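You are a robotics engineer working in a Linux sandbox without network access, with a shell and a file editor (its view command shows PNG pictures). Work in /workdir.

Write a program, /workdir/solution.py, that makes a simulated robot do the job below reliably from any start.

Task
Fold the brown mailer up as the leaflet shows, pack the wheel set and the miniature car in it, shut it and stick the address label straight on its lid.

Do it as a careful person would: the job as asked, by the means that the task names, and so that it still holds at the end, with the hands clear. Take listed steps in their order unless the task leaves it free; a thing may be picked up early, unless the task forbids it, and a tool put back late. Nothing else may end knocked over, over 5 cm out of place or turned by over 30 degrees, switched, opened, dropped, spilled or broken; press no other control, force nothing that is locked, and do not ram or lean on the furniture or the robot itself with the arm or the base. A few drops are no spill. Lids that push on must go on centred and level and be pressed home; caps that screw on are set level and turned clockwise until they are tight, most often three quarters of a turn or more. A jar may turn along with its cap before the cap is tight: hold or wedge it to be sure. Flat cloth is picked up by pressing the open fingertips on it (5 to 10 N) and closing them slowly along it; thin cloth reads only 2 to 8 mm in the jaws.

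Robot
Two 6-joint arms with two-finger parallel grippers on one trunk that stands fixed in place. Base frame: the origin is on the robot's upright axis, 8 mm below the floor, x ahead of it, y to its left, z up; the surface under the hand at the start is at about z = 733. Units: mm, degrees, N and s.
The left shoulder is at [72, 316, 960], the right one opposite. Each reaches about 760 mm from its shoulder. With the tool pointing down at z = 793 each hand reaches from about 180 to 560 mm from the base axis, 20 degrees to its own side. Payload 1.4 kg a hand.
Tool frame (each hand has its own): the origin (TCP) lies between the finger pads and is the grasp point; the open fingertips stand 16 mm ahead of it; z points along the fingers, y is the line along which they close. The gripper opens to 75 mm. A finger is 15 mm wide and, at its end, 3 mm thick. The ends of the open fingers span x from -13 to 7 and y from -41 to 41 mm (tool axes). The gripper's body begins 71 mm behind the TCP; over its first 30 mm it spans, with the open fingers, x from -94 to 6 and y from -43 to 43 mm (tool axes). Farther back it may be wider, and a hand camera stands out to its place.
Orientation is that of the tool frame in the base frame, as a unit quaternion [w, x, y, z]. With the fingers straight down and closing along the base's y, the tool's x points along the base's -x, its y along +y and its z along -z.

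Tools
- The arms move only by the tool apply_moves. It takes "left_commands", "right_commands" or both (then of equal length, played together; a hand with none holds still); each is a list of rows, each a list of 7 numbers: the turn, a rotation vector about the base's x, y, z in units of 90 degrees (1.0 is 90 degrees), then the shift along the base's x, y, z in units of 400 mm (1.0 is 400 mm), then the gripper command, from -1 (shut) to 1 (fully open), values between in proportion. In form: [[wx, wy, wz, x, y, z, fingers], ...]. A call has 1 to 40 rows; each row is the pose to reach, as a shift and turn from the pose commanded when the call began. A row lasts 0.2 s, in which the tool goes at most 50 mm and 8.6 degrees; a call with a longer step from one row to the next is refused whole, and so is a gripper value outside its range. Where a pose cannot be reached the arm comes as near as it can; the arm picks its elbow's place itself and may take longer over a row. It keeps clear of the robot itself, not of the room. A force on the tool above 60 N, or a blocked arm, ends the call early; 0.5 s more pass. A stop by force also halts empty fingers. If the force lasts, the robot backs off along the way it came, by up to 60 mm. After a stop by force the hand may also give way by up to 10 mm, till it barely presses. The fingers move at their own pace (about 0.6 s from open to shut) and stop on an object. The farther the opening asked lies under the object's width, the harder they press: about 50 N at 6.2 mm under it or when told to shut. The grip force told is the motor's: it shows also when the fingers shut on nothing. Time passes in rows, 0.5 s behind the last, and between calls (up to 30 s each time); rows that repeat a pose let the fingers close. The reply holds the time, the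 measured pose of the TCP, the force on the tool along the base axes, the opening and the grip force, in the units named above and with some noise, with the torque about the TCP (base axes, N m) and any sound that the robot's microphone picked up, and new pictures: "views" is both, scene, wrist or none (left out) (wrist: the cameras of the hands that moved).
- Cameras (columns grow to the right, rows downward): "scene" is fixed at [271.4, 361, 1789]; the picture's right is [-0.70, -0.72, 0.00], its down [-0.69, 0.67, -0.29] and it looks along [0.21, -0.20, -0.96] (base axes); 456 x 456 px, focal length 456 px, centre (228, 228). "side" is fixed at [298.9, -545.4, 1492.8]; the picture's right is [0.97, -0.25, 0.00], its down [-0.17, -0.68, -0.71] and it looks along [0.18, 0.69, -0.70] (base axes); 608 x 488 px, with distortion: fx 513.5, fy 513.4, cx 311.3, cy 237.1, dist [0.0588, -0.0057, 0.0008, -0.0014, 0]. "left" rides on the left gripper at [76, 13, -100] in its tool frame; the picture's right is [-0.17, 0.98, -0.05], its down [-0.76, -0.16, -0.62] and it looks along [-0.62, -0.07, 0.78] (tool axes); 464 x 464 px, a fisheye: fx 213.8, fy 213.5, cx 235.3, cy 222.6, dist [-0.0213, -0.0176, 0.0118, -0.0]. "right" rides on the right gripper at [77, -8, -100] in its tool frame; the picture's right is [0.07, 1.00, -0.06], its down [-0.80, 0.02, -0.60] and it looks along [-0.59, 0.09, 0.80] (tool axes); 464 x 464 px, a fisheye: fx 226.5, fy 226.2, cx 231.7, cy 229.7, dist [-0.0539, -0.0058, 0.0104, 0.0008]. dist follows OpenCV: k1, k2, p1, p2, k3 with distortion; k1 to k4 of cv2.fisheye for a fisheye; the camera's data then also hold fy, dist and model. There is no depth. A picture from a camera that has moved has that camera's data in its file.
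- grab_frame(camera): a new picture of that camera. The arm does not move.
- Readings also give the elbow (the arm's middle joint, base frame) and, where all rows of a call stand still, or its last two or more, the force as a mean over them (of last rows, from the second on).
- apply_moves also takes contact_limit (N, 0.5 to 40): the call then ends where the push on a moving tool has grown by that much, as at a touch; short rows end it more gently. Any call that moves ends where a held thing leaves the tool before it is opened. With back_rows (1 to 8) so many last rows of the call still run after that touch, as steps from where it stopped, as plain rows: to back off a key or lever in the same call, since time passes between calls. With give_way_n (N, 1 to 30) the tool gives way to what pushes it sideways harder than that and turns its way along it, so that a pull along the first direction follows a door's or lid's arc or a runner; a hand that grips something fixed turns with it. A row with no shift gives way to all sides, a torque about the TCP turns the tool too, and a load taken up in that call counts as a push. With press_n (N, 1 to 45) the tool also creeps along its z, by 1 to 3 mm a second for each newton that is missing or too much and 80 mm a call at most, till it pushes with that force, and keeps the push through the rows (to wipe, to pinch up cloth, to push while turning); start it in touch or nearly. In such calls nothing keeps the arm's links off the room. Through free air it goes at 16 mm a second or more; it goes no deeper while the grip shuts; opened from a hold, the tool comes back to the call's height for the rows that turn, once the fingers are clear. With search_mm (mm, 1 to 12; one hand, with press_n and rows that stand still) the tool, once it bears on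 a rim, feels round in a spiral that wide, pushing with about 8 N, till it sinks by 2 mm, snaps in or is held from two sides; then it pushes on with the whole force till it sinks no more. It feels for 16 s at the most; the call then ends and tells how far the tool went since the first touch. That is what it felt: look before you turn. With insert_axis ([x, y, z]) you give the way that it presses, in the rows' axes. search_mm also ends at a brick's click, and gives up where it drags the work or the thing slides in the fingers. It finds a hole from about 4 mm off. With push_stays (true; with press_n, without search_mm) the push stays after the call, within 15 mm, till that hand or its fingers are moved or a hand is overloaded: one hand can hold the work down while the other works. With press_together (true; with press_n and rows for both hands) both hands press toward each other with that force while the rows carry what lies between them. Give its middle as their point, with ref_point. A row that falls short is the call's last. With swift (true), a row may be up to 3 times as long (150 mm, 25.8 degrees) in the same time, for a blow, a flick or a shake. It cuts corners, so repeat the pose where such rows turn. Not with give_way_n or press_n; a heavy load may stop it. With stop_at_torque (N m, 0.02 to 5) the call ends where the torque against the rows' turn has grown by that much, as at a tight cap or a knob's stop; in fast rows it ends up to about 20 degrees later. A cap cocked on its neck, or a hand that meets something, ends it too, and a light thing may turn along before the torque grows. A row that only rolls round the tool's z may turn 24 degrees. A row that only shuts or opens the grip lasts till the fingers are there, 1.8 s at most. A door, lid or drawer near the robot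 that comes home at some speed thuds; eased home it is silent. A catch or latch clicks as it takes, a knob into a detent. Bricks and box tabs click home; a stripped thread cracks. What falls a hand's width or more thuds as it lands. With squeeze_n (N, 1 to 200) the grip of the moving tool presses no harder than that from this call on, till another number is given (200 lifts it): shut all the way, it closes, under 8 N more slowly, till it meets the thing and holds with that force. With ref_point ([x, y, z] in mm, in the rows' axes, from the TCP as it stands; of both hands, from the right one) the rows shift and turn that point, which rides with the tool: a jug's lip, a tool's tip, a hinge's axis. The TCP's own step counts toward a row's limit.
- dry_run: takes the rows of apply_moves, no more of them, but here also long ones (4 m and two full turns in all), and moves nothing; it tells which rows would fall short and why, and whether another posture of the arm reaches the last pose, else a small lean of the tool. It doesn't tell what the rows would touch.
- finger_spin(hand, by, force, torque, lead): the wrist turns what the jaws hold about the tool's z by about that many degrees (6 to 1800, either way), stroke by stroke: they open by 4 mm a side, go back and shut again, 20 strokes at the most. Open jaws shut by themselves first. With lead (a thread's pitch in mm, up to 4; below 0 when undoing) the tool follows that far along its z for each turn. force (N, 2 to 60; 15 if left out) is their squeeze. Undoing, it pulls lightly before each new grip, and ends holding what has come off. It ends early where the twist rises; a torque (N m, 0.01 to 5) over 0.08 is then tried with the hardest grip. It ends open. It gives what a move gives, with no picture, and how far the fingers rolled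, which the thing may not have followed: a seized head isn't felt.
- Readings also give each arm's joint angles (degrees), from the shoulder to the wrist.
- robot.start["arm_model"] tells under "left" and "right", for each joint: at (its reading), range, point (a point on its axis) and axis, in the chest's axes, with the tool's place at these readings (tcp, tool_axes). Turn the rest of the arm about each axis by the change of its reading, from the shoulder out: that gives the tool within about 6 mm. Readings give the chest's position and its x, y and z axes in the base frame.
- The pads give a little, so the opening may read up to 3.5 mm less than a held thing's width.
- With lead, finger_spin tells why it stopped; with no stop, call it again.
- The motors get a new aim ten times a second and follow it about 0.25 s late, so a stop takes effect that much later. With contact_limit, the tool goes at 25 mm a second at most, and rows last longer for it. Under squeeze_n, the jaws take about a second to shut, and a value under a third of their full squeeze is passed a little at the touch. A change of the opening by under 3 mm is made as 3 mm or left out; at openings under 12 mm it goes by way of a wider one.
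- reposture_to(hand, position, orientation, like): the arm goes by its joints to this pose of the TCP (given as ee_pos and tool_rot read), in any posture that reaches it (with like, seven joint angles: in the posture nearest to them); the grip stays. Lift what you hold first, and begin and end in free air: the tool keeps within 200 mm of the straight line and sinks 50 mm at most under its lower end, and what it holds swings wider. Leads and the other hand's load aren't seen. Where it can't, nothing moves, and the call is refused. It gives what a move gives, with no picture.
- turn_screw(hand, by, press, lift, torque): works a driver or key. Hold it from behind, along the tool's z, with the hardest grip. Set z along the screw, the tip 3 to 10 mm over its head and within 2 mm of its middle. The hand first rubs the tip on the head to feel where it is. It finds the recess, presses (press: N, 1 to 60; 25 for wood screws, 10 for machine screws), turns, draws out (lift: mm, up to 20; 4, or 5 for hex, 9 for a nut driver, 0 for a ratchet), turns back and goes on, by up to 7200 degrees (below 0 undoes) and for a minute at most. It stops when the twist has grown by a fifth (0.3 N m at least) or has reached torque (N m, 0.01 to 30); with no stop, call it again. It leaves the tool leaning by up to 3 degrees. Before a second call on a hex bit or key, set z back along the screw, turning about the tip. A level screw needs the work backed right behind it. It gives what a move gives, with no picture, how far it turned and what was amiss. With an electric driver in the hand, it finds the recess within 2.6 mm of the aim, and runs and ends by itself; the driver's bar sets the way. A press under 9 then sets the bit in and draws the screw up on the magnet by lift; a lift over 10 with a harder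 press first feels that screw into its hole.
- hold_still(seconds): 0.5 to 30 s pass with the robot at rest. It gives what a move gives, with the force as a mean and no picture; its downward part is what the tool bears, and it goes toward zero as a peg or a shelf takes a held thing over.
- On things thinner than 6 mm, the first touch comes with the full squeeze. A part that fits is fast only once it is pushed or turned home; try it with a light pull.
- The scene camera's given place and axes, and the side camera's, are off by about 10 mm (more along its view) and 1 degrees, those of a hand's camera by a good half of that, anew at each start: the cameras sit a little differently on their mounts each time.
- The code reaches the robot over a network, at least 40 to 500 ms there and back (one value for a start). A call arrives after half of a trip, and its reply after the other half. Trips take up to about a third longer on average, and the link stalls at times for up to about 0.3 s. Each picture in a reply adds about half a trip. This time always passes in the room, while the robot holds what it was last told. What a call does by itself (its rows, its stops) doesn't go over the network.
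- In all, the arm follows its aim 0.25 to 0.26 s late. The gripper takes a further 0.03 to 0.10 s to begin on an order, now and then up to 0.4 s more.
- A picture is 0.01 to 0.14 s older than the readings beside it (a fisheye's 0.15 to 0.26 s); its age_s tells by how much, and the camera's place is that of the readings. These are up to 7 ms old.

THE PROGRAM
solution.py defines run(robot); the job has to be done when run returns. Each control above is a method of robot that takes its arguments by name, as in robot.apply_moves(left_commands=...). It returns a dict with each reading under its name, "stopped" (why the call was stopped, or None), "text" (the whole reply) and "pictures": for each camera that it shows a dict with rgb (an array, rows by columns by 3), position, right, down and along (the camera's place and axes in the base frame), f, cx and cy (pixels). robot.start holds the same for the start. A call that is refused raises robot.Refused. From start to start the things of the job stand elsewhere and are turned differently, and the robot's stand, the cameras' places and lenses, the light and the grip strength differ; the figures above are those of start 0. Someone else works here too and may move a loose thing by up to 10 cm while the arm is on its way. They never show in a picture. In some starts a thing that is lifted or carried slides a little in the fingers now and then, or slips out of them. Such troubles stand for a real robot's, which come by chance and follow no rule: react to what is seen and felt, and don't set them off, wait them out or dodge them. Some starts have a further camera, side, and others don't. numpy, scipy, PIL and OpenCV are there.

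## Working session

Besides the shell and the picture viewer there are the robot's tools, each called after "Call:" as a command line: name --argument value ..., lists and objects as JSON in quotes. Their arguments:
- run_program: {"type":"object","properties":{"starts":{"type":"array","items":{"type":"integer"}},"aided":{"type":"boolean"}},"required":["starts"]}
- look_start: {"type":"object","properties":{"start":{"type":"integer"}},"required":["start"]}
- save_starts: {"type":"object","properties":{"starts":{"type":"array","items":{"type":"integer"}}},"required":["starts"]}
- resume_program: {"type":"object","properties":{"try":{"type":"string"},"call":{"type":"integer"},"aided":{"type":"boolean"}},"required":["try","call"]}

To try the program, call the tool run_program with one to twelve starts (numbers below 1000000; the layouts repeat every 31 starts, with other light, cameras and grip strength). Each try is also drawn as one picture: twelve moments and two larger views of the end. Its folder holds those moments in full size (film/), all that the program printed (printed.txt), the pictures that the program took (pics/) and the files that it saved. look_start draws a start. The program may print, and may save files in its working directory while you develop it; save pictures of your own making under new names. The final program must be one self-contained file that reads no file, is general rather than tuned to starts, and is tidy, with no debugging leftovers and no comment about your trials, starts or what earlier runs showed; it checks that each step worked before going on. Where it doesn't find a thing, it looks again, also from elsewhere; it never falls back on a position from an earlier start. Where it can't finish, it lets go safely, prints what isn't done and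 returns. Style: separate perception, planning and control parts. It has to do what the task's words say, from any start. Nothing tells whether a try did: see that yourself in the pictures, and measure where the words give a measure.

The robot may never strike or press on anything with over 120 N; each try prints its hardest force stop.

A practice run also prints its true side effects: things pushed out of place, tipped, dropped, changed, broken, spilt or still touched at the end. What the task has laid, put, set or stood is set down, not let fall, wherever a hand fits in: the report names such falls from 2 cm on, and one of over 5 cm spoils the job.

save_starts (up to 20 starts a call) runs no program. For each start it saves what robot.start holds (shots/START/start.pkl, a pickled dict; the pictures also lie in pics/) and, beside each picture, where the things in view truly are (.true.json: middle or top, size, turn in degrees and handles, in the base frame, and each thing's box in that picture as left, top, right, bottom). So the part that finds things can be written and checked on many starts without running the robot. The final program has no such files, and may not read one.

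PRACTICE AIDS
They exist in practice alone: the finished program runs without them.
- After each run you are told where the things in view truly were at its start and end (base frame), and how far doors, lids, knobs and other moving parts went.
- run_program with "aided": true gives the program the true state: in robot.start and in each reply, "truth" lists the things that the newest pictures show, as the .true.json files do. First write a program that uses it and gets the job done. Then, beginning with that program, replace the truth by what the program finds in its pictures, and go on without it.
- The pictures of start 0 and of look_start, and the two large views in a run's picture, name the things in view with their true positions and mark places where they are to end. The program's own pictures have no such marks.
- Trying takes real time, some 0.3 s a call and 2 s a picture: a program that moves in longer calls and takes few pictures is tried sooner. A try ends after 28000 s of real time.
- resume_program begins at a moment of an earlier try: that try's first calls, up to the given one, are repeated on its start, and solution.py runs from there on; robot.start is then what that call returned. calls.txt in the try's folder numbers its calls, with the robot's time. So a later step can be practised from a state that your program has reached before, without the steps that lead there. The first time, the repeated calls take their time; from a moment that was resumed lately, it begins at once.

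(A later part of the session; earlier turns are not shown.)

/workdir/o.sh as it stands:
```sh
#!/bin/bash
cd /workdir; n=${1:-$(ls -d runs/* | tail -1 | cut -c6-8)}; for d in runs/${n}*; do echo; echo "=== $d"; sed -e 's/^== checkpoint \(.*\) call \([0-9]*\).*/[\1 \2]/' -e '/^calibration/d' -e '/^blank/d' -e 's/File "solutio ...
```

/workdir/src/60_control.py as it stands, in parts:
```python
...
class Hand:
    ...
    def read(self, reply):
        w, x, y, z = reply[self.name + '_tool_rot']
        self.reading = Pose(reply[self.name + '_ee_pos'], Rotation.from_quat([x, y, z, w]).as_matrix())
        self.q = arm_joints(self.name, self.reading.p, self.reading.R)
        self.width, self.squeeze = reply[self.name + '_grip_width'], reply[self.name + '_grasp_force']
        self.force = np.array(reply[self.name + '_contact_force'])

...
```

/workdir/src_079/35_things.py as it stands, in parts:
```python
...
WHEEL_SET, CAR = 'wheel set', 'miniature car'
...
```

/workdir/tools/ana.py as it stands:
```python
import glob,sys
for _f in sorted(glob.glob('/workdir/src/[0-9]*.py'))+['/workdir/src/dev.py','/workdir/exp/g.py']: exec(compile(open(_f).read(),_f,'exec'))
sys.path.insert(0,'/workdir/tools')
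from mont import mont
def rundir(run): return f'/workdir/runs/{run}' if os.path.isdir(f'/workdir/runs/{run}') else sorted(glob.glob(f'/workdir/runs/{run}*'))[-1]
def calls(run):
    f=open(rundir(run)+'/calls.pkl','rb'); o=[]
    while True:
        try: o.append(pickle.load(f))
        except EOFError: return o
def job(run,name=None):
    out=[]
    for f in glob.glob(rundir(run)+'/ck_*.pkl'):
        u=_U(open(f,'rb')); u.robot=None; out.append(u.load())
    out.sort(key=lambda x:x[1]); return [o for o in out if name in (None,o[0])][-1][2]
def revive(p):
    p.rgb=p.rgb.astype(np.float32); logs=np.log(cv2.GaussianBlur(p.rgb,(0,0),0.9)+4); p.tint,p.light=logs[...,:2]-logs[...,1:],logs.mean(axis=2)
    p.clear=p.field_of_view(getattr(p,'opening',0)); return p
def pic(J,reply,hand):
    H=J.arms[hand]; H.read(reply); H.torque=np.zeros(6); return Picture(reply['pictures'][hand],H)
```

```bash
cd /workdir && ./o.sh 090
```

```text
=== runs/090_start63
table [46.8 527.2 733.2] 14 484.0 feeder [558.8 -124.4] -84 stations 390,120,10:23 390,-20,-90:2 380,-80,-90:15 380,-60,-100:3 400,120,-90:3
[survey 20]
 #32 wheel [463. 490.] 22 [73. 48.] err [6. 2.] 1
[slide_blank 93]
 #114 r[-45 -73 27] e[-10 5 -4] F[2 1 -32] w66 F=44
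 #119 fit 0.74 [0 1 0] F=9(14)
[prise_edges 119]
 #139 l[-20 22 31] e[0 18 -9] F[-3 -6 0] w0 B=136 lbe=-3 moved[0 0 0] t3
Backing off: the left hand did not get to its place
[back_wall 165]
#170 left hand out of reach (row 9: meet the robot's body; short by 14.0 mm and 2.0 degrees)
 #175 r[45 -22 31] e[-1 -12 -6] F[7 6 -4] w0 F=125
 #176 r[45 -14 25] e[-1 -12 -4] F[2 9 -17] w0 rfe=-23 F=145 lfe=-23
 #182 fit 0.57 [1 -3 -1]
[front_wall 182]
 #186 l[-35 -62 80] e[15 -14 7] F[-1 0 -2] w40 
 #187 l[-30 -54 32] e[14 -13 5] F[-1 3 0] w40 
 #188 l[-30 -54 32] e[13 -12 4] F[-1 2 0] w2 F=94 moved[1 -14 -1] t0
 #189 l[-30 -54 32] e[13 -11 5] F[0 1 0] w2 
 #192 l[-90 -100 102] e[12 13 7] F[-1 0 0] w40 F=84
[left_ears 231]
#245 heard: click, click
[left_wall 251][right_ears 293]
#303 heard: click, click
 #305 r[76 30 20] e[10 -8 -9] F[-2 0 -25] w28 
[right_wall 309][pack 350]
 #363 l[-35 85 149] e[2 -4 8] F[1 3 -3] w2 lid=-24 flap=116 lW=-6 B=85 moved[2 6 -2] t0
[crease_lid 403]
 #420 l[-15 23 134] e[-1 -1 -1] F[0 -2 -3] w48 lid=12 flap=117
#421 stopped in row 10 (left hand): the held thing left the tool
 #422 l[-15 -24 73] e[-1 -1 2] F[3 4 -10] w48 lid=73 flap=105
[shut 434]
do | stick_label | peel_label | <run_path>.Failure: there is no label on the feeder

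=== runs/090_start73
table [261.4 379.9 718.7] -5 452.0 feeder [447.6 -525. ] -129 stations 420,40,0:1 430,0,-90:0 430,0,-90:0 430,0,-90:1 410,100,-90:2
[survey 20]
 #38 fit 0.42 [-10 -1 1]
 #58 fit 0.44 [-10 0 1]
 #66 fit 0.45 [-8 1 2]
[slide_blank 91][prise_edges 117][back_wall 145]
 #158 fit 0.62 [-2 -1 0] lfe=-41(-34)
 #160 fit 0.62 [-2 -2 0] lfe=-38(-34)
[front_wall 160][left_ears 207]
#221 heard: click, click
[left_wall 227][right_ears 260]
#268 heard: click, click
[right_wall 274][pack 306][crease_lid 359]
 #376 l[-15 23 134] e[0 -2 -2] F[0 -2 -3] w48 lid=13 flap=119
 #377 l[-15 -24 73] e[-1 0 -1] F[2 2 -5] w48 lid=74 flap=109
 #378 l[-15 -41 74] e[0 18 2] F[-2 -2 -3] w75 lid=68 flap=104
 #379 l[-15 -42 60] e[0 16 2] F[0 -4 -3] w75 lid=84 flap=95
[shut 386]
label [-2.4 -4.9 0. 0. 0. 0. ] 0.8653846153846154
[stick_label 403]
label [0.8 1.9 0. 0. 0. 0.4] 1.0
[smooth_label 447]
=== runs/090_start77
table [187.3 620.7 727.3] 13 484.0 feeder [552.9 -205.5] -78 stations 410,100,10:4 410,20,-90:0 400,120,-90:11 420,100,-80:7 410,100,-90:3
[survey 20][slide_blank 63]
 #83 r[-45 -82 4] e[-10 5 -5] F[1 3 -31] w69 
 #85 r[-45 -81 12] e[-11 3 -7] F[-1 2 -30] w59 F=12
 #89 fit 0.77 [3 2 0] F=8(13)
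[prise_edges 101][back_wall 129]
 #138 r[45 -14 25] e[0 -10 -6] F[1 8 -16] w0 F=146 rfe=-27 lfe=-27
 #142 fit 0.62 [0 0 -1] lfe=-15(-11)
[front_wall 142]
 #183 fit 0.67 [0 -1 0] lfe=88(101)
[left_ears 189]
 #195 fit 0.71 [0 -2 0] lfe=86(101)
#200 heard: click, click
[left_wall 206]
#244 the right forearm leant on something, up to 5 N
[right_ears 248]
#256 heard: click, click
 #258 r[76 30 20] e[5 -7 -10] F[-1 0 -27] w28 
[right_wall 262][pack 303]
 #316 l[-35 85 149] e[4 -3 9] F[1 3 -2] w2 lW=-5 B=85 lid=-21 flap=112 moved[2 8 -2] t0
 #333 l[-81 44 123] e[-7 20 6] F[6 -8 1] w62 lW=12 lid=10
 #335 l[-81 44 123] e[1 10 7] F[-1 -3 -1] w62 lW=8 moved[-9 -7 4] t0
 #349 l[-81 44 123] e[-9 18 4] F[7 -4 -1] w62 lW=31 lid=9
 #351 l[-81 44 123] e[1 10 5] F[-3 0 0] w62 moved[-12 -9 4] t0
 #366 l[-38 48 123] e[-5 5 0] F[3 0 0] w17 lW=156 moved[8 4 -2] t0
[crease_lid 388]
 #405 l[-15 23 134] e[-3 -1 -2] F[-1 -3 -3] w48 lid=9 flap=120
 #406 l[-15 -24 73] e[-2 12 6] F[2 1 -6] w47 lid=61 flap=128
 #407 l[-15 -41 74] e[0 15 3] F[-1 -3 -3] w75 lid=68 flap=104
 #408 l[-15 -42 60] e[-2 12 0] F[0 -2 -3] w75 lid=88 flap=91
 #430 fit 0.91 [0 -1 0] lid=86(90)
[shut 430]
label [5.3 -9.5 0. 0. 0. 0. ] 0.7692307692307693
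[stick_label 447]
label [-2.3 3.4 0. 0. 0. 0. ] 1.0
[smooth_label 491]
=== runs/090_start79
table [360.7 383.2 735.9] -5 488.0 feeder [614.8 -499.2] -102 stations 430,40,10:2 450,0,-90:0 450,0,-90:0 450,0,-90:0 410,100,-90:4
[survey 20][slide_blank 75]
 #101 fit 0.66 [3 3 1] F=10(14)
[prise_edges 101][back_wall 129]
#136 right hand out of reach (row 17: meet the other arm; short by 4.0 mm and 1.0 degrees)
 #145 fit 0.59 [-1 -2 0]
 #147 fit 0.56 [-3 -2 0]
[front_wall 147][left_ears 194]
#208 stopped in row 4 (left hand): the held thing left the tool
#215 heard: click, click
[left_wall 223][right_ears 258]
#271 heard: click, click
 #275 r[76 30 20] e[2 -9 -10] F[0 0 -26] w28 
[right_wall 279]
 #288 l[585 301 741] e[8 1 13] F[1 0 -3] w75 
[pack 318][crease_lid 371]
 #388 l[-15 23 134] e[1 -1 -1] F[-1 -1 -3] w48 flap=120 lid=13
#389 stopped in row 10 (left hand): the held thing left the tool
 #390 l[-15 -24 73] e[0 3 2] F[-1 1 -6] w47 flap=113 lid=70 rI=86 rT=95
 #391 l[-15 -41 74] e[0 11 -1] F[0 0 -3] w75 flap=100 lid=77
 #392 l[-15 -42 60] e[0 11 -1] F[-1 -2 -4] w75 flap=92 lid=88
[shut 402]
label [-1.1 -6. 0. 0. -0. 0.4] 0.8653846153846154
[stick_label 419]
label [0.7 0.8 0. 0. 0. 0. ] 1.0
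[smooth_label 463]
=== runs/090_start81
table [206.8 437.1 731.7] 0 460.0 feeder [410.8 -392.9] -120 stations 420,40,10:1 420,0,-90:0 420,40,-90:0 430,0,-90:0 410,100,-90:3
[survey 20]
 #50 fit 0.48 [0 1 1]
 #58 fit 0.46 [-4 2 1]
[slide_blank 83][prise_edges 109][back_wall 137][front_wall 150]
 #160 l[-90 -100 102] e[0 -1 -1] F[-3 -2 0] w40 B=83 moved[-13 -50 -96] t0
[left_ears 197]
#210 heard: click, click
[left_wall 216]
 #226 l[-90 -100 102] e[0 0 0] F[-2 -1 1] w40 moved[-41 -1 0] t0
#254 the right forearm leant on something, up to 5 N
[right_ears 258]
#274 heard: click, click
[right_wall 280]
 #290 l[-90 -100 102] e[0 0 -2] F[-1 -2 1] w40 moved[43 13 0] t0
 #298 l[599 329 736] e[5 3 16] F[2 0 -5] w74 
[pack 328][crease_lid 381]
 #390 l[-90 -100 102] e[-1 2 -2] F[-1 -2 0] w40 moved[-97 -19 0] t0
 #398 l[-15 23 134] e[0 0 -2] F[0 0 -3] w49 lid=12 flap=119
 #399 l[-15 -24 73] e[-1 1 -1] F[1 0 -5] w45 lid=76 flap=110
 #400 l[-15 -41 74] e[0 20 3] F[1 -2 -2] w75 F=88 lid=65 flap=104
 #401 l[-15 -42 60] e[-2 19 2] F[0 -3 -3] w75 lid=84 flap=95
 #402 l[-15 -42 60] e[-7 15 -4] F[-2 -2 -12] w75 lid=91 flap=88
[shut 408]
label [1.5 -6.4 0. 0. 0. 0. ] 0.8653846153846154
[stick_label 425]
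label [-1.5 1.9 0. 0. 0. 0.7] 1.0
[smooth_label 469]
=== runs/090_start82
table [348.4 367.7 734.2] -7 464.0 feeder [512.6 -443.4] -135 stations 420,40,10:1 440,0,-90:0 440,0,-90:1 440,0,-90:0 400,120,-90:3
[survey 20][slide_blank 84]
 #110 fit 0.80 [2 1 0] F=9(13)
[prise_edges 110][back_wall 138]
 #151 fit 0.62 [-2 -1 -1] lfe=-20(-13)
 #153 fit 0.61 [0 -1 0] lfe=-17(-13)
[front_wall 153]
 #194 fit 0.70 [0 0 0] lfe=96(101)
[left_ears 200]
#212 heard: click, click
[left_wall 218]
#232 stopped in row 11 (right hand): the held thing left the tool
 #233 r[173 0 28] e[-4 -5 -13] F[-1 0 -30] w23 rT=-5 rI=5
 #234 r[182 0 12] e[-18 -6 -9] F[1 0 -33] w0 
 #236 r[192 0 96] e[-10 -1 -9] F[1 -2 0] w74 rI=12
[right_ears 254]
#261 heard: click, click
[right_wall 267][pack 301]
 #314 l[-35 85 149] e[2 -4 10] F[1 3 -3] w2 B=85 lW=-8 lid=-22 flap=115
 #331 l[-81 44 123] e[-14 18 4] F[6 -4 1] w62 lW=29 lid=10
 #333 l[-81 44 123] e[2 9 8] F[-3 -1 1] w62 moved[-7 -8 4] t0
[crease_lid 370]
 #387 l[-15 23 134] e[-1 -1 -1] F[0 -1 -2] w48 lid=8 flap=120
 #388 l[-15 -24 73] e[0 9 5] F[0 0 -5] w46 lid=66 flap=126
 #389 l[-15 -41 74] e[0 15 2] F[0 -2 -3] w75 lid=71 flap=103
 #397 fit 0.51 [1 0 0]
#404 right hand out of reach (row 3: meet the robot's body; short by 22.0 mm and 5.0 degrees)
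Backing off: right hand out of reach, approached as far as the arm can: row 3 (row 3: the arm would meet the robot's body; short by 22.0
#408 heard: thud, thud
 #416 fit 0.00 [61 461 -107]
 #418 fit 0.35 [47 480 -106] lid=96(83)
 #420 fit 0.34 [39 487 -103] lid=98(83)
 #422 fit 0.29 [88 474 -148]
shut | inspect | tries | <run_path>.Failure: the mailer could not be made out
```

```bash
cd /workdir && cat tools/tc.py; cat src/dev.py | sed -n 1,93p; cat > /tmp/t3.py <<'EOF'
exec(open('/workdir/tools/ana.py').read())
C=calls('090_start63'); last={}
print(type(C[0]),C[0].keys() if isinstance(C[0],dict) else [type(x) for x in C[0]])
EOF
python3 /tmp/t3.py
```

```text
exec(open('/workdir/tools/ana.py').read())
C=calls(sys.argv[1]); a,b=map(int,sys.argv[2:4]); J=job(os.environ.get("JOB",sys.argv[1])); off=int(os.environ.get('OFF',0)); last=''
for n in range(a,b+1):
    name,kw,r=C[n-off]
    if 'left_ee_pos' not in r: continue
    T,ang=truth_of(r); box=J.W@true_box(r) if 'brown mailer' in T else box; s=''
    for h in HANDS:
        H=J.arms[h]; H.read(r); H.torque*=0
        if h+'_commands' in kw or os.environ.get('BOTH'): s+=' %s%s F%s w%.0f'%(h[0].upper() if h+'_commands' in kw else h[0],(box.inverse()@H.tip.p).round().astype(int),(-box.R.T@H.force).round().astype(int),H.width)
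    t=truth_line(r).split(); print(n,s,*[x for x in t if x not in last]); last=t

# ---- practice harness -------------------------------------------------------------------------------
import pickle, os, sys, time, io, contextlib, traceback
np.set_printoptions(precision=1, suppress=True, linewidth=220)
SHORT={'back wall':'B','front wall':'F','lid':'lid','tuck flap':'flap'}
for _n,_s in (('left','l'),('right','r')):
    SHORT.update({_n+' back ear':_s+'be',_n+' front ear':_s+'fe',_n+' outer wall':_s+'O',_n+' wall top':_s+'T',_n+' inner wall':_s+'I',_n+' lid wing':_s+'W'})
def truth_of(reply):
    T={t['name']:t for t in reply.get('truth',[])}
    ang={SHORT[n[13:]]:t['now'] for n,t in T.items() if 'now' in t and n[13:] in SHORT}
    return T,ang
def truth_line(reply):
    T,ang=truth_of(reply); m=T.get('brown mailer')
    return ('box %s %.0f t%d '%([int(x) for x in m['centre']],m['yaw'],m.get('tilt',0)) if m else '')+' '.join('%s=%.0f'%(k,ang[k]) for k in SHORT.values() if abs(ang.get(k,0))>=1)
class Tap:
    def __init__(s,robot):
        s._r=robot; s.said=''; s.when=0; s.start=robot.start; s.Refused=robot.Refused; s.n=0; s.last=s.moved=robot.start; s.nmoved=0; s.f=open('calls.pkl','wb'); pickle.dump(('start',{},robot.start),s.f)
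    def __getattr__(s,name):
        def call(**kw):
            r=getattr(s._r,name)(**kw); s.n+=1; s.last=r
            if 'left_ee_pos' in r: s.moved=r; s.nmoved=s.n
            pickle.dump((name,kw,r),s.f); s.f.flush()
            extra=[l for l in r['text'].split('\n') if not l.startswith(('t:','left_','right_','chest','left joints allow','right joints allow','taken','stops so far'))]
            if extra and name!='dry_run' and not (extra[0][:30]==s.said and s.n<s.when+4): print('#%d'%s.n,re.sub(r', approached as far as the arm can: row \d+|the arm would |; the commanded pose.*','','; '.join(extra))[:120])
            if extra: s.said,s.when=extra[0][:30],s.n
            return r
        return call
def harness(body):
    def run(robot):
        with open('out.txt','w',buffering=1) as f, contextlib.redirect_stdout(f):
            try: body(Tap(robot))
            except Exception: print(*[l.strip()[:150] for l in traceback.format_exc(limit=-3,chain=False).split('\n')[1:] if l.strip(' ~^') and not l.startswith('    ')],sep=' | ')
    return run
def offline(arms,run):
    cal=pickle.load(open('/workdir/cal_off.pkl','rb'))
    for h in HANDS:
        x=cal[(run,h)]; arms[h].errors=ArmErrors(h,np.r_[x[:6]+x[18:24]*[0,1,1,0,0,0],x[12:18],-x[24:30],x[30:33],x[42:44],x[6:12]]); arms[h].take_reading_as_aim()
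def tool(p,x_dir,lean=(0,0,0)):
    x=unit(x_dir); return Pose(p,turn(lean)@np.array([x,np.cross(-Z,x),-Z]).T)
def true_box(reply):
    T,_=truth_of(reply); m=T['brown mailer']; a=[0];b=[m['centre'][0]+1j*m['centre'][1]]
    for k,v in {'back wall':53.5j,'front wall':-53.5j,'left outer wall':-88.3,'right outer wall':88.3}.items():
        t=T.get('brown mailer '+k)
        if t: a.append(v); b.append(t['pivot'][0]+1j*t['pivot'][1])
    a=np.array(a);b=np.array(b); yaw=m['yaw']
    if len(a)>2: yaw+=np.clip(wrap(np.degrees(np.angle(((b-b.mean())*np.conj(a-a.mean())).sum()))-yaw),-.5,.5)*.7
    c=(b-a*np.exp(1j*np.radians(yaw))).mean()
    return level_pose(c.real,c.imag,(m['centre'][2]+sum(m['foot_top_z']))/3,yaw)

import glob
def _key(r): return '%.2f_%.1f_%.1f'%(r['t'],r['left_ee_pos'][0],r['right_ee_pos'][1])
class _P(pickle.Pickler):
    def persistent_id(s,o): return 'robot' if isinstance(o,Tap) else ('cls:'+o.__name__ if isinstance(o,type) and globals().get(o.__name__) is o and o.__module__==Pose.__module__ else None)
class _U(pickle.Unpickler):
    def persistent_load(s,i): return s.robot if i=='robot' else globals()[i[4:]]
def checkpoint(robot,name,state):
    with open('ck_%s.pkl'%_key(robot.moved),'wb') as f: _P(f).dump((name,robot.nmoved,state))
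    print('== checkpoint',name,'call',robot.nmoved,'t=%.0f'%robot.moved['t'])
def restore(robot):
    if robot.start['t']==0: return None,None
    k=np.array(_key(robot.start).split('_'),float); fs=sorted(glob.glob('/workdir/runs/*/ck_*.pkl'))[::-1]
    d=[np.abs((np.array(os.path.basename(f)[3:-4].split('_'),float)-k)).sum() for f in fs]; f=fs[int(np.argmin(d))]
    u=_U(open(f,'rb')); u.robot=robot; name,robot.n,state=u.load(); print('resumed',name,f.split('/')[3],'%.2f'%min(d)); robot.nmoved=robot.n
    return name,state
def aimed(p,along,x_dir):
    z=unit(along); x=unit(np.asarray(x_dir,float)-z*(z@np.asarray(x_dir,float))); return Pose(p,np.array([x,np.cross(z,x),z]).T)
class Lab:
    def __init__(s,robot):
        s.robot=robot; s.arms=Arms(robot); s.box=true_box(robot.last); s.z=s.box.p[2]; offline(s.arms,'004_start18' if s.z>725 else '004_start8')
    def see(s):
        if 'brown mailer' not in truth_of(s.robot.moved)[0]: return
        b=true_box(s.robot.moved); s.box=level_pose(b.p[0],b.p[1],s.z,b.yaw); s.ang=truth_of(s.robot.moved)[1]
    def mv(s,h,P,speed=SLOW,tag=None,**k):
        paths=P if h is None else {h:P}; out={}
        for g,P in paths.items():
            P=[p if isinstance(p,Step) else Step(p) for p in P]; out[g]=[Step(s.box@p.pose,p.grip,s.box.R@p.push,p.behind) for p in P]
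            lean=max(s.arms[g].errors.within_reach(p.pose).gap(p.pose)[1] for p in out[g])
            if lean>3: print('LEAN',g,tag,'%.0f'%lean)
        r=s.arms.move(out,speed,**k)
        if tag: s.show(tag,*paths)
        return r
    def at(s,h): return s.box.inverse()@s.arms[h].aim
    def up(s,h,w,grip=None):
        a=s.at(h); s.mv(h,[a,Step(Pose((a.p[0],a.p[1],w),a.R),grip)],BRISK)
    def show(s,tag,*hs):
        b=s.box; print('#%d'%s.robot.n,tag,*['%s %s e%s F%s w%.0f'%(h[0],(b.inverse()@s.arms[h].tip.p).round().astype(int),(b.R.T@(s.arms[h].tip.p-s.arms[h].aim.p)).round().astype(int),(-b.R.T@s.arms[h].force).round().astype(int),s.arms[h].width) for h in hs],truth_line(s.robot.moved))
def stages(*S):
    @harness
    def run(robot):
        name,lab=restore(robot); lab=lab or Lab(robot); names=[f.__name__ for f in S]
        for f in S[names.index(name)+1 if name in names else 0:]:
            lab.see(); f(lab); checkpoint(robot,f.__name__,lab)
    return run
<class 'tuple'> [<class 'str'>, <class 'dict'>, <class 'dict'>]
```

View /workdir/runs/090_start63/film.png

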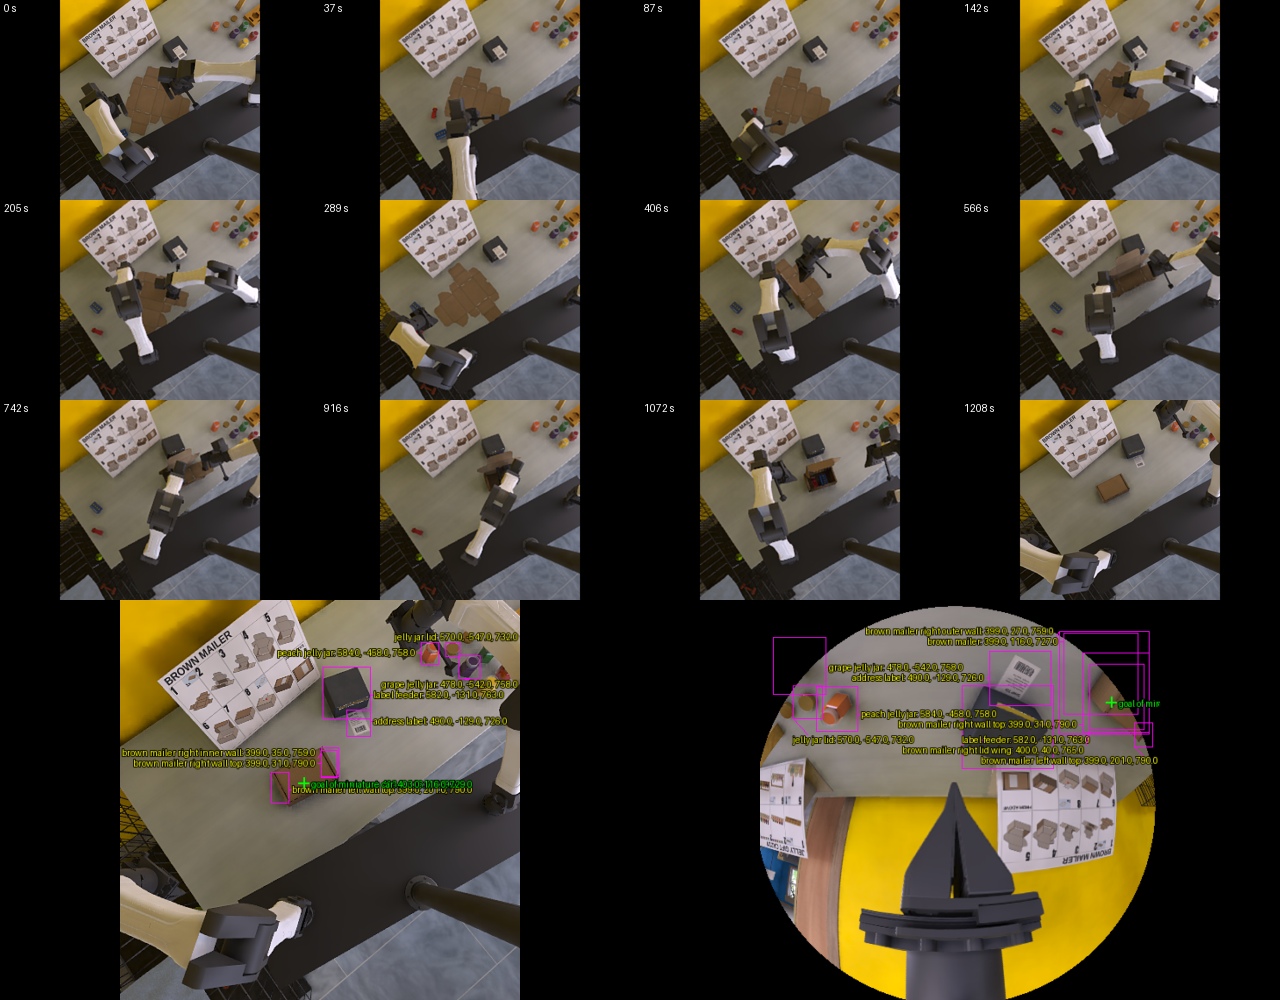

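```bash
cd /workdir && cat > tools/mv.py <<'EOF'
exec(open('/workdir/tools/ana.py').read())
for run in sys.argv[1:]:
  for d in sorted(glob.glob(f'/workdir/runs/{run}*')):
    C=calls(os.path.basename(d)); last={}; out=[]
    for n,(name,kw,r) in enumerate(C):
        for t in r.get('truth',[]):
            k=t['name']
            if k.startswith('brown') or k in (WHEEL_SET,CAR): continue
            v=np.r_[t['centre'],t.get('yaw',0)]
            if k in last and np.abs(v-last[k][1]).max()>2 and not (k=='address label' and n>380): out.append('%s #%d-%d %s'%(k,last[k][0],n,(v-last[k][1]).round().astype(int)))
            last[k]=(n,v)
    print(os.path.basename(d),out[:8])
EOF
python3 tools/mv.py 090; BOTH=1 python3 tools/tc.py 090_start63 164 194; grep -n "" runs/090_start63/calls.txt | sed -n '135,146p;168,171p' | cut -c1-200
```

```text
090_start63 ['address label #173-174 [-26   9 -35   2]', 'address label #174-175 [  2  -1 -39 -15]', 'label feeder #166-435 [ 25   2   0 -13]']
090_start73 ['jelly jar lid #389-389 [-14 -74   0   0]', 'jelly jar lid #389-390 [14 74  0  0]', 'jelly jar lid #392-392 [-14 -74   0   0]', 'jelly jar lid #392-393 [14 74  0  0]', 'jelly jar lid #393-393 [-14 -74   0   0]', 'jelly jar lid #393-394 [14 74  0  0]']
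090_start77 []
090_start79 ['jelly jar lid #406-406 [ -8 -74   0   0]', 'jelly jar lid #406-407 [ 8 74  0  0]', 'jelly jar lid #407-407 [ -8 -74   0   0]', 'jelly jar lid #407-408 [ 8 74  0  0]', 'jelly jar lid #408-408 [ -8 -74   0   0]', 'jelly jar lid #408-409 [ 8 74  0  0]', 'jelly jar lid #409-409 [ -8 -74   0   0]', 'jelly jar lid #409-410 [ 8 74  0  0]']
090_start81 []
090_start82 []
164  L[ 38 196 186] F[2 1 0] w0 R[ -19 -101  187] F[-2  0  0] w0 box [395, 78, 727] 10 t0 B=92 F=14 flap=-17 rbe=-32 rfe=1
165  L[-29 250 169] F[-2 -1 -1] w0 r[ -19 -101  187] F[1 1 0] w0 lbe=-32
166  l[-29 250 169] F[-3  0  0] w0 R[ -30 -250  169] F[1 0 1] w0 rbe=-32
167  L[-51 -16 101] F[ 0  0 -1] w0 r[ -30 -250  169] F[-1  0 -1] w0
168  L[-49  12  54] F[ 0  1 -1] w0 r[ -28 -250  169] F[-1  0 -1] w0 9 B=90
169  L[-50  14  12] F[ 1 -1 -2] w0 r[ -28 -250  169] F[-1  0  0] w0 B=89 rbe=-32
170  L[-60  18  -7] F[ -3   1 -36] w0 r[ -28 -250  169] F[-2  0  0] w0 B=88
171  L[-60  18  -7] F[ -2   1 -34] w0 r[ -28 -250  169] F[-1  0  1] w0
172  L[-60  18  -7] F[ -2   0 -35] w0 r[ -28 -250  169] F[-1  0  0] w0
173  l[-60  19  -7] F[ -2   2 -32] w0 R[ -35 -131   39] F[0 1 0] w0 rfe=1
174  l[-60  18  -7] F[ -1   1 -37] w0 R[-33 -93  28] F[ 2  0 -1] w0 F=44
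175  l[-60  18  -7] F[ -3   1 -34] w0 R[ 44 -33  24] F[ 7  6 -4] w0 79, 10 F=125
176  l[-60  18  -7] F[ -3   0 -38] w0 R[ 41 -27  15] F[  2   9 -17] w0 F=145 lfe=-23 rfe=-23
177  l[-60  18  -7] F[ -2   1 -36] w0 R[ 43 -84  37] F[-3  0  1] w0 F=84 lfe=-9 rfe=-9
178  l[-60  18  -7] F[ -2   0 -38] w0 R[ -31 -252  170] F[-4  0 -1] w0 B=87 rbe=-32
179  l[-60  18  -7] F[ -1   0 -35] w0 R[ -86 -191  193] F[-1  1 -1] w0
180  l[-60  18  -7] F[ -2   1 -36] w0 R[ -23 -262  167] F[1 0 0] w0
181  l[-60  18  -7] F[ -2   0 -35] w0 R[-118 -177  207] F[-1  1 -1] w0
182  l[-60  18  -7] F[ -3   0 -35] w0 R[ -50 -257  193] F[ 1 -1  0] w0
183  L[-41   6   7] F[-1  1  1] w0 r[ -52 -256  193] F[ 3 -1  0] w0 [397,
184  L[-36   2 102] F[0 0 1] w0 r[ -53 -256  193] F[ 1 -1  0] w0 flap=-17
185  l[-36   2 102] F[ 0 -1  0] w0 R[-282 -537  253] F[0 0 0] w0
186  L[-24 -76  87] F[-1  0 -2] w40 r[-282 -537  253] F[ 2 -1  1] w0 rfe=-9
187  L[-20 -66  37] F[-1  3  0] w40 r[-281 -538  253] F[ 1 -1  1] w0
188  L[-20 -52  36] F[-1  2  0] w2 r[-269 -531  253] F[ 0 -1  0] w0 [400, 65, 9 B=86 F=94 rbe=-31
189  L[-20 -51  36] F[0 1 0] w2 r[-269 -531  252] F[0 0 0] w0 728] F=93
190  L[-18 -53  36] F[2 2 0] w2 r[ 483 -166  251] F[1 1 1] w0 [396, -23, 729] -92 t1 B=85 F=94
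191  L[-16 -51  40] F[ 0 -1  0] w40 r[ 483 -166  253] F[1 1 0] w0 727] t0 F=84
192  L[-76 -98 108] F[-1  0  0] w40 r[ 483 -166  253] F[0 0 1] w0 flap=-17
193  L[-83 -53 213] F[1 3 2] w40 R[ 98 -69 207] F[-2  2  1] w0
194  l[-92 -66 211] F[-1 -3 -1] w40 r[ 98 -69 207] F[-1  0  0] w0
135:135 380.2 s apply_moves
136:136 381.1 s apply_moves
137:137 383.2 s apply_moves
138:138 385.3 s apply_moves
139:139 388.6 s apply_moves
140:140 395.0 s apply_moves
141:141 396.7 s apply_moves
142:142 398.8 s apply_moves
143:143 400.7 s apply_moves
144:144 401.8 s apply_moves
145:145 403.5 s apply_moves
146:146 405.7 s apply_moves
168:168 464.4 s apply_moves
169:169 465.8 s apply_moves
170:170 468.3 s apply_moves
171:171 469.2 s apply_moves
```

```bash
cd /workdir && python3 tools/tc.py 090_start63 66 163 | grep -E "\[[0-9]{3}, |[0-9]+, |^6[6-9]|^13[3-9]|^14[0-2]" | cut -c1-150; cat tools/why.py; python3 tools/why.py 090_start63; cat src/20_arm.py | sed -n 1,138p
```

```text
66  L[144  59  -1] F[ 0 -2 -1] w0 R[-135  -61   -3] F[-1  0 -1] w0 box [385, 116, 727] 47 t0 rfe=1
67  L[146  59  -1] F[ 1 -1 -1] w0 R[-138  -59   -4] F[1 1 0] w0 [383, 16
68  L[147  58   0] F[ 0 -1 -2] w0 R[-140  -60   -4] F[ 0  1 -1] w0 [384, 115, 11
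69  L[154  62  19] F[-2  3  1] w0 R[-146  -61   15] F[-3 -2  0] w0
128  L[-31 -67 151] F[ 1 -6  2] w2 [383, 118, 12 B=135 lid=4 flap=-57 rbe=-1
130  L[-29  84 202] F[-1  2  4] w2 [384, 119, B=80 lid=2 flap=-3
133  R[  7 -21   2] F[-3 -1  1] w0 [383, 11 B=75
134  R[  9 -21  14] F[-2  0  0] w0
135  R[-10 -49  12] F[-3 -1  2] w0
136  R[ -8 -49  12] F[ 0 -1  0] w0
137  R[-10 -54  -7] F[  3   1 -29] w0 [382, 12
138  L[-16 107  52] F[ 2  0 -2] w0
139  L[-18  36  19] F[-3 -6  0] w0 118, 730] t3 B=136 lbe=-3 lO=2 rbe=-3
140  L[-19  35  13] F[ -2 -10 -12] w0 727] t0 B=140 lbe=-8 rbe=-8
141  L[-18  39  16] F[-2  0 -1] w0 R[-12 -50   0] F[1 1 1] w0 B=134 lbe=-1 rbe=-1
142  L[-17  55  16] F[-1 -2 -4] w25 [386, 107, 14 B=124
143  L[-22  78 129] F[-1  0  1] w25 [394, 80, 9 B=92 flap=-15
145  R[-13  -8  11] F[0 0 0] w25 [395, 79, B=91
146  R[-12  -9 131] F[0 0 0] w25 78, rbe=-1
exec(open('/workdir/tools/ana.py').read())
def why(load,pose,table):
    out=[]
    for hand,(p,R) in load.tcps[np.argmin(np.abs(load.LANES-pose.p[1]))].items():
        r=reserves(hand,pose@p,pose.R@R); i,j=np.unravel_index(r.argmin(),r.shape)
        out.append('%s res %.0f j%d at%s n%d body %.0f'%(hand[0],r.min(),j,p[i].round().astype(int),(r.min(axis=1)<4).sum(),3*r[:,-1].min()))
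    c=table.clearance(pose@load.hull); out.append('clr %.0f at%s mar %.0f'%(c.min(),load.hull[c.argmin()].astype(int),table.margin(pose@load.feet).min()))
    return ' | '.join(out)
for run in sys.argv[1:]:
    J=job(run,'survey'); J.plan(); t=J.table; print(run,t.pose.p,'%.0f'%t.pose.yaw,t.depth,'feeder',t.feeder.pose.p[:2])
    for n,p in J.stations.items():
        c=J.loads[n].cost(p,t)
        if c>4: print('  ',n,p.p[:2],'%.0f cost %.0f'%(p.yaw,c),why(J.loads[n],p,t))
090_start63 [ 46.8 527.2 733.2] 14 484.0 feeder [ 558.8 -124.4]
   long walls [390. 120.] 10 cost 23 l res -0 j13 at[-144   57  -40] n1 body -1 | r res -16 j12 at[-52 -63  38] n2 body -0 | clr 6 at[  60 -250   70] mar 161
   right [380. -80.] -90 cost 15 l res 13 j13 at[-115  -49    4] n0 body 40 | r res -2 j13 at[ 154 -178  -65] n25 body -5 | clr 19 at[120 110  50] mar 111

# =====================================================================================================
# Models: the arms
# =====================================================================================================

SHOULDER_OFFSET, UPPER_ARM, FOREARM, FOREARM_OFFSET, WRIST = 20.0, 264.1, 245.0, 59.9, 73.8
WRIST_TO_TCP = vec(44.0, 0, 166.5)
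TCP_TO_TIP = vec(0, 0, 16.0)
JOINT_RANGE = np.array([[-148, 173], [-88, 118], [2, 175], [-88, 88], [2, 178], [-118, 118]], float)
STRETCHED_ELBOW, JOINT_RESERVE = 28.0, 4.0
JOINT_STIFFNESS = np.radians([78, 75, 78, 11, 10.5, 10])
LASTING_STRENGTH, BRIEF_STRENGTH = vec(15, 15, 15, 5.6, 5.4, 5), vec(18, 18, 18, 5.6, 5.4, 5)
LASTING_LEAD = 175.0
JOINT_GIVE = vec(0.07, 0.06, 0.06, 0.33, 0.33, 0.33)
JOINT_FRICTION = vec(0.12, 0.22, 0.25, 0.21, 0.2, 0.15)
BODY = ((vec(0, 0, 838), vec(152, 447, 29)), (vec(0, 0, 1006), vec(105, 270, 50)))
OPEN = 75.0
CAMERA_HULL = np.array([(92, y, z) for y in (-28, 28) for z in (-108, -150)], float)


def arm_foot(hand):
    return vec(60, 300 * SIDE[hand], 960)


def arm_chain(hand, q):
    """Pose of the TCP, and a point and the axis of each joint, at the joint angles q."""
    s = SIDE[hand]
    r1 = turn(-s * q[0] * Z)
    r2, r3, r4 = (r1 @ turn(pitch * Y) for pitch in np.cumsum(q[1:4]))
    r5 = r4 @ turn(-s * (q[4] - 90) * X)
    r6 = r5 @ turn(-s * q[5] * Z)
    points = np.cumsum([arm_foot(hand), r1[:, 0] * SHOULDER_OFFSET, r2[:, 2] * UPPER_ARM,
                        r3 @ (-FOREARM_OFFSET, 0, FOREARM), r4[:, 2] * WRIST, np.zeros(3)], axis=0)
    axes = np.array([-s * Z, r1[:, 1], r1[:, 1], r1[:, 1], -s * r4[:, 0], -s * r5[:, 2]])
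    return Pose(points[4] + r6 @ WRIST_TO_TCP, r6), points, axes


def arm_joints(hand, p, R):
    """Joint angles for a pose of the TCP, or for arrays of poses; an elbow angle under its range means too far."""
    s = SIDE[hand]
    x, y, z = np.moveaxis(p - R @ WRIST_TO_TCP - arm_foot(hand), -1, 0)
    yaw = np.arctan2(y, x)
    aside = np.cos(yaw)[..., None] * R[..., 1, :] - np.sin(yaw)[..., None] * R[..., 0, :]
    pitch = np.arctan2(np.cos(yaw) * R[..., 0, 2] + np.sin(yaw) * R[..., 1, 2], R[..., 2, 2]) % (2 * np.pi)
    out = np.hypot(x, y) - SHOULDER_OFFSET - WRIST * np.sin(pitch)
    up = z - WRIST * np.cos(pitch)
    fore = np.hypot(FOREARM, FOREARM_OFFSET)
    stretch = (out ** 2 + up ** 2 - UPPER_ARM ** 2 - fore ** 2) / (2 * UPPER_ARM * fore)
    bend = np.arccos(np.clip(stretch, -1, 1))
    shoulder = np.arctan2(out, up) - np.arctan2(fore * np.sin(bend), UPPER_ARM + fore * np.cos(bend))
    elbow = bend + np.arctan2(FOREARM_OFFSET, FOREARM) - np.maximum(stretch - 1, 0)
    return np.degrees(np.stack([-s * yaw, shoulder, elbow, pitch - shoulder - elbow,
                                np.pi / 2 + s * np.arcsin(np.clip(aside[..., 2], -1, 1)),
                                -s * np.arctan2(aside[..., 0], aside[..., 1])], axis=-1))


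def reserves(hand, p, R, offsets=0.0):
    """Degrees that are left to each joint limit at a pose of the TCP; last, the gap to the robot's body in units of 3 mm."""
    q = arm_joints(hand, p, R) - offsets
    yaw, pitch, wrist = -SIDE[hand] * q[..., 0], q[..., 1:4].sum(axis=-1), p - R @ WRIST_TO_TCP
    forearm = wrist - WRIST * np.stack([sin(pitch) * cos(yaw), sin(pitch) * sin(yaw), cos(pitch)], axis=-1)
    balls = ((forearm, 56), (wrist, 39), (p + R @ vec(-44, 0, -74), 70), (p + R @ vec(84, 0, -137), 20))
    gap = np.min([box_distance(centre - middle, half) - radius for centre, radius in balls for middle, half in BODY], axis=0)
    return np.concatenate([q - JOINT_RANGE[:, 0], JOINT_RANGE[:, 1] - q, q[..., 2:3] - STRETCHED_ELBOW, gap[..., None] / 3], axis=-1)


def gripper_hull(opening):
    """Outer points of the fingers and of the gripper's body, from the point between the fingertips, in tool axes."""
    half = opening / 2
    corners = [(7, half + 2.4, 0), (-7, half + 2.4, 0), (-26, half + 7, 20), (7, half + 13, 40), (-46, half + 13, 40),
               (-70, half + 15, 55), (7, 32, 70), (-100, 30, 65), (7, 62, 78), (-44, 66, 75), (-95, 62, 78), (7, 62, 102),
               (-18, 62, 90), (-44, 62, 102), (-70, 62, 90), (-95, 62, 102), (-12, 32, 200), (-76, 32, 200)]
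    return np.array([(x, side * y, -back) for x, y, back in corners for side in (-1, 1)], float)


def gravity_torques(hand, q):
    """Rough torque of the arm's own weight at each joint, N m."""
    tcp, points, axes = arm_chain(hand, q)
    centres = np.vstack([(points[1:4] + points[2:5]) / 2, points[4] + 20 * tcp.R[:, 2], points[4] + 85 * tcp.R[:, 2]])
    weights = vec(1.3, 1.0, 0.45, 0.4, 0.55) * 9.81e-3
    carried = np.arange(1, 6)[None, :] >= np.arange(6)[:, None]
    levers = ((centres[None] - points[:, None]) * (carried * weights)[..., None]).sum(axis=1)
    return levers[:, 0] * axes[:, 1] - levers[:, 1] * axes[:, 0]


def push_torques(hand, q, point, force):
    """Torque of each joint, N m, for a force on a point of the tool."""
    _, points, axes = arm_chain(hand, q)
    return np.cross(axes, point - points) @ force / 1000


class ArmErrors:
    """How an arm and its camera truly stand, against what its motors read."""

    OFFSET, SAG, PLAY, FOOT, LEAN, EYE = (slice(a, b) for a, b in ((0, 6), (6, 12), (12, 18), (18, 21), (21, 23), (23, 29)))
    TYPICAL = np.r_[np.zeros(6), 0, 0.05, 0.05, 0.25, 0.1, 0, 0.13, 0.0, 0.0, 0.05, 0.07, 0.09,
                    np.zeros(4), -0.5, np.zeros(6)]
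    SPREAD = np.r_[0.7, 0.7, 0.7, 2.5, 2.5, 2.5, 1e-3, 0.04, 0.06, 0.3, 0.4, 1e-3, np.full(6, 0.06),
                   5, 4, 3, 0.25, 0.3, 3.5, 3.5, 8, 0.35, 0.35, 0.35]

    def __init__(self, hand, values=None):
        self.hand = hand
        self.values = self.TYPICAL.copy() if values is None else values
        lean = turn(np.r_[self.values[self.LEAN], 0])
        self.foot = Pose(arm_foot(hand) - lean @ arm_foot(hand) + self.values[self.FOOT], lean)
        self.eye = Pose(self.values[self.EYE][:3], turn(self.values[self.EYE][3:]))

    def joint_errors(self, load, heading):
        return self.values[self.OFFSET] + self.values[self.SAG] * load - self.values[self.PLAY] * heading

    def true_tcp(self, q, heading, load=None):
        """True pose of the TCP at read joint angles; heading is the way each joint last moved."""
        load = gravity_torques(self.hand, q) if load is None else load
        return self.foot @ arm_chain(self.hand, q + self.joint_errors(load, heading))[0]

    def true_joints(self, tip):
        tcp = self.foot.inverse() @ tip @ Pose(-TCP_TO_TIP)
        return arm_joints(self.hand, tcp.p, tcp.R)

    def reserves(self, tip):
        tcp = self.foot.inverse() @ tip @ Pose(-TCP_TO_TIP)
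        return reserves(self.hand, tcp.p, tcp.R, self.values[self.OFFSET])

    def within_reach(self, tip):
        """The pose itself, or turned about the fingertips as little as the joints and the body ask for."""
        if self.reserves(tip).min() >= JOINT_RESERVE:
            return tip

        def misfit(lean):
            return np.r_[lean, 8 * np.minimum(self.reserves(Pose(tip.p, turn(lean) @ tip.R)) - JOINT_RESERVE, 0)]

        outward = np.cross(unit((tip.p - arm_foot(self.hand)) * (1, 1, 0)), Z)
        first = next((lean for lean in range(2, 70, 4)
                      if self.true_joints(Pose(tip.p, turn(lean * outward) @ tip.R))[2] > STRETCHED_ELBOW), 0)
        leaning = Pose(tip.p, turn(least_squares(misfit, first * outward, max_nfev=15).x) @ tip.R)
        if self.reserves(leaning)[:-1].min() < 1:
            raise Mishap('the %s hand cannot reach %s' % (self.hand, tip.p.round()))
        return leaning
```

```bash
cd /workdir && BOTH=1 python3 tools/tc.py 090_start82 380 412 | cut -c1-170; cat tools/pp.py; python3 tools/pp.py 090_start82 396l 396r 397l 397r
```

```text
380  L[-100  -63  208] F[0 1 0] w0 R[ 94 -62 207] F[-1  2  0] w0 box [397, 120, 736] -90 t0 flap=65 lfe=90 lO=90 lT=90 lW=95 rfe=90 rO=90 rT=90 rI=89 rW=94
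381  L[-229  -40  151] F[-2  1  0] w0 r[ 94 -62 207] F[-1  2  0] w0
382  l[-230  -40  151] F[-1  1  0] w0 R[229 -41 148] F[ 2 -3  0] w0 lbe=90 lI=90
383  l[-230  -41  151] F[-1  1 -1] w0 R[ 83 -28 107] F[-1  1 -1] w0 B=90 F=91 flap=65 rbe=90
384  l[-230  -41  151] F[-1  1  0] w0 R[ 83 -28  75] F[-1  3 -1] w0
385  l[-229  -41  151] F[-1  1  1] w0 R[ 85 -30  61] F[ -2   2 -20] w0
386  L[-14  42 213] F[-1  2  0] w60 r[ 85 -30  61] F[ -2   1 -21] w0
387  L[-15  21 133] F[ 0 -1 -2] w48 r[ 85 -30  61] F[ -3   1 -22] w0 lid=8 flap=120 lT=90
388  L[-14 -17  77] F[ 0  0 -5] w46 r[ 85 -30  61] F[ -2   1 -21] w0 lid=66 flap=126
389  L[-15 -27  75] F[ 0 -2 -3] w75 r[ 85 -30  61] F[ -2   0 -20] w0 [396, 121, F=89 lid=71 flap=103 rbe=91 rfe=91
390  L[-16 -33  58] F[ 1 -2 -4] w75 r[ 85 -30  61] F[ -1   1 -20] w0 lid=91 flap=88
391  L[-20 -37  54] F[  0  -1 -16] w75 r[ 85 -30  61] F[ -3   1 -20] w0
392  L[-14 -41  69] F[1 2 0] w74 r[ 85 -30  61] F[ -2   1 -21] w0
393  L[-16 -41 149] F[-1  0  2] w74 r[ 85 -30  61] F[ -3   0 -22] w0 B=91
394  l[-14 -42 149] F[-1  0  0] w74 R[ 83 -29  66] F[-1  1 -1] w0 122, flap=89 rbe=90 rfe=90
395  l[-32 -15 114] F[0 0 1] w74 R[67 -8 92] F[0 1 1] w0 [370, 103, 771] -87 t22 lid=90 lW=95
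396  L[-174  -12  123] F[-1  1  1] w0 R[ 22   6 114] F[-1  0  1] w0 [320, 38, 828] -96 t47 B=91 lid=88 flap=92
397  L[-267   22  185] F[-1  2  1] w0 R[ 37 101 184] F[-1  5  1] w0 [313, 24, 736] -102 t0 lid=83 flap=96 lW=89
398  L[-41 -85 249] F[1 1 0] w0 R[ 74 -62 252] F[1 0 1] w0 F=89 lfe=90
399  L[-145  -51  210] F[-1  2  1] w0 R[157  14 211] F[1 2 0] w0 lO=90 lI=90 rbe=90
400  L[-229  -42  150] F[ 0 -1 -1] w0 r[157  14 211] F[0 0 0] w0
401  l[-230  -42  150] F[0 0 0] w0 R[230 -41 150] F[-1  2  1] w0
402  l[-230  -42  150] F[0 0 0] w0 R[ 83 -26 106] F[ 0 -1 -1] w0 B=91 F=89 lid=83 flap=96
403  l[-230  -42  150] F[ 1  0 -1] w0 R[ 82 -28  73] F[-1 -1 -2] w0 lW=89
404  l[-230  -38  148] F[ 0 -1  0] w0 R[ 85 -35  62] F[ 0  0 -6] w0 [315, 738] -101 t8
405  L[-231  -37  148] F[ 0 -1  0] w0 R[ 85 -37  63] F[ 1  0 -1] w0 -100
406  L[-230  -39  149] F[-1 -1  0] w25 r[ 85 -37  63] F[1 0 1] w0 -101
407  L[-230  -40  247] F[0 1 2] w25 r[ 85 -36  63] F[ 1 -1  1] w0 t7
408  l[-217   86  974] F[0 0 1] w25 R[ -48 -182  789] F[ 0 -1 -1] w25 [419, 47, 11] -43 t0
409  l[-217   86  974] F[1 0 2] w25 R[ -46 -179  975] F[-1  0  0] w25
410  L[-454  200  974] F[-1  3  3] w0 r[ -46 -178  976] F[1 0 1] w25
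411  l[-454  199  975] F[-1  0  0] w0 r[ -46 -178  976] F[ 0 -1  1] w25
412  l[-454  199  975] F[0 0 1] w0 R[ 232 -532  975] F[3 1 1] w0
exec(open('/workdir/tools/ana.py').read())
C=calls(sys.argv[1]); off=int(os.environ.get('OFF',0)); ims=[]
for a in sys.argv[2:]:
    n=int(a.rstrip('lr'))
    for h,p in C[n-off][2]['pictures'].items():
        if a[-1] not in 'lr' or a[-1]==h[0]: ims.append(cv2.resize(np.ascontiguousarray(p['rgb'][...,::-1]),None,fx=float(os.environ.get('S',1)),fy=float(os.environ.get('S',1))))
cv2.imwrite('/tmp/m.png',mont(ims,int(os.environ.get('C',2))))
```

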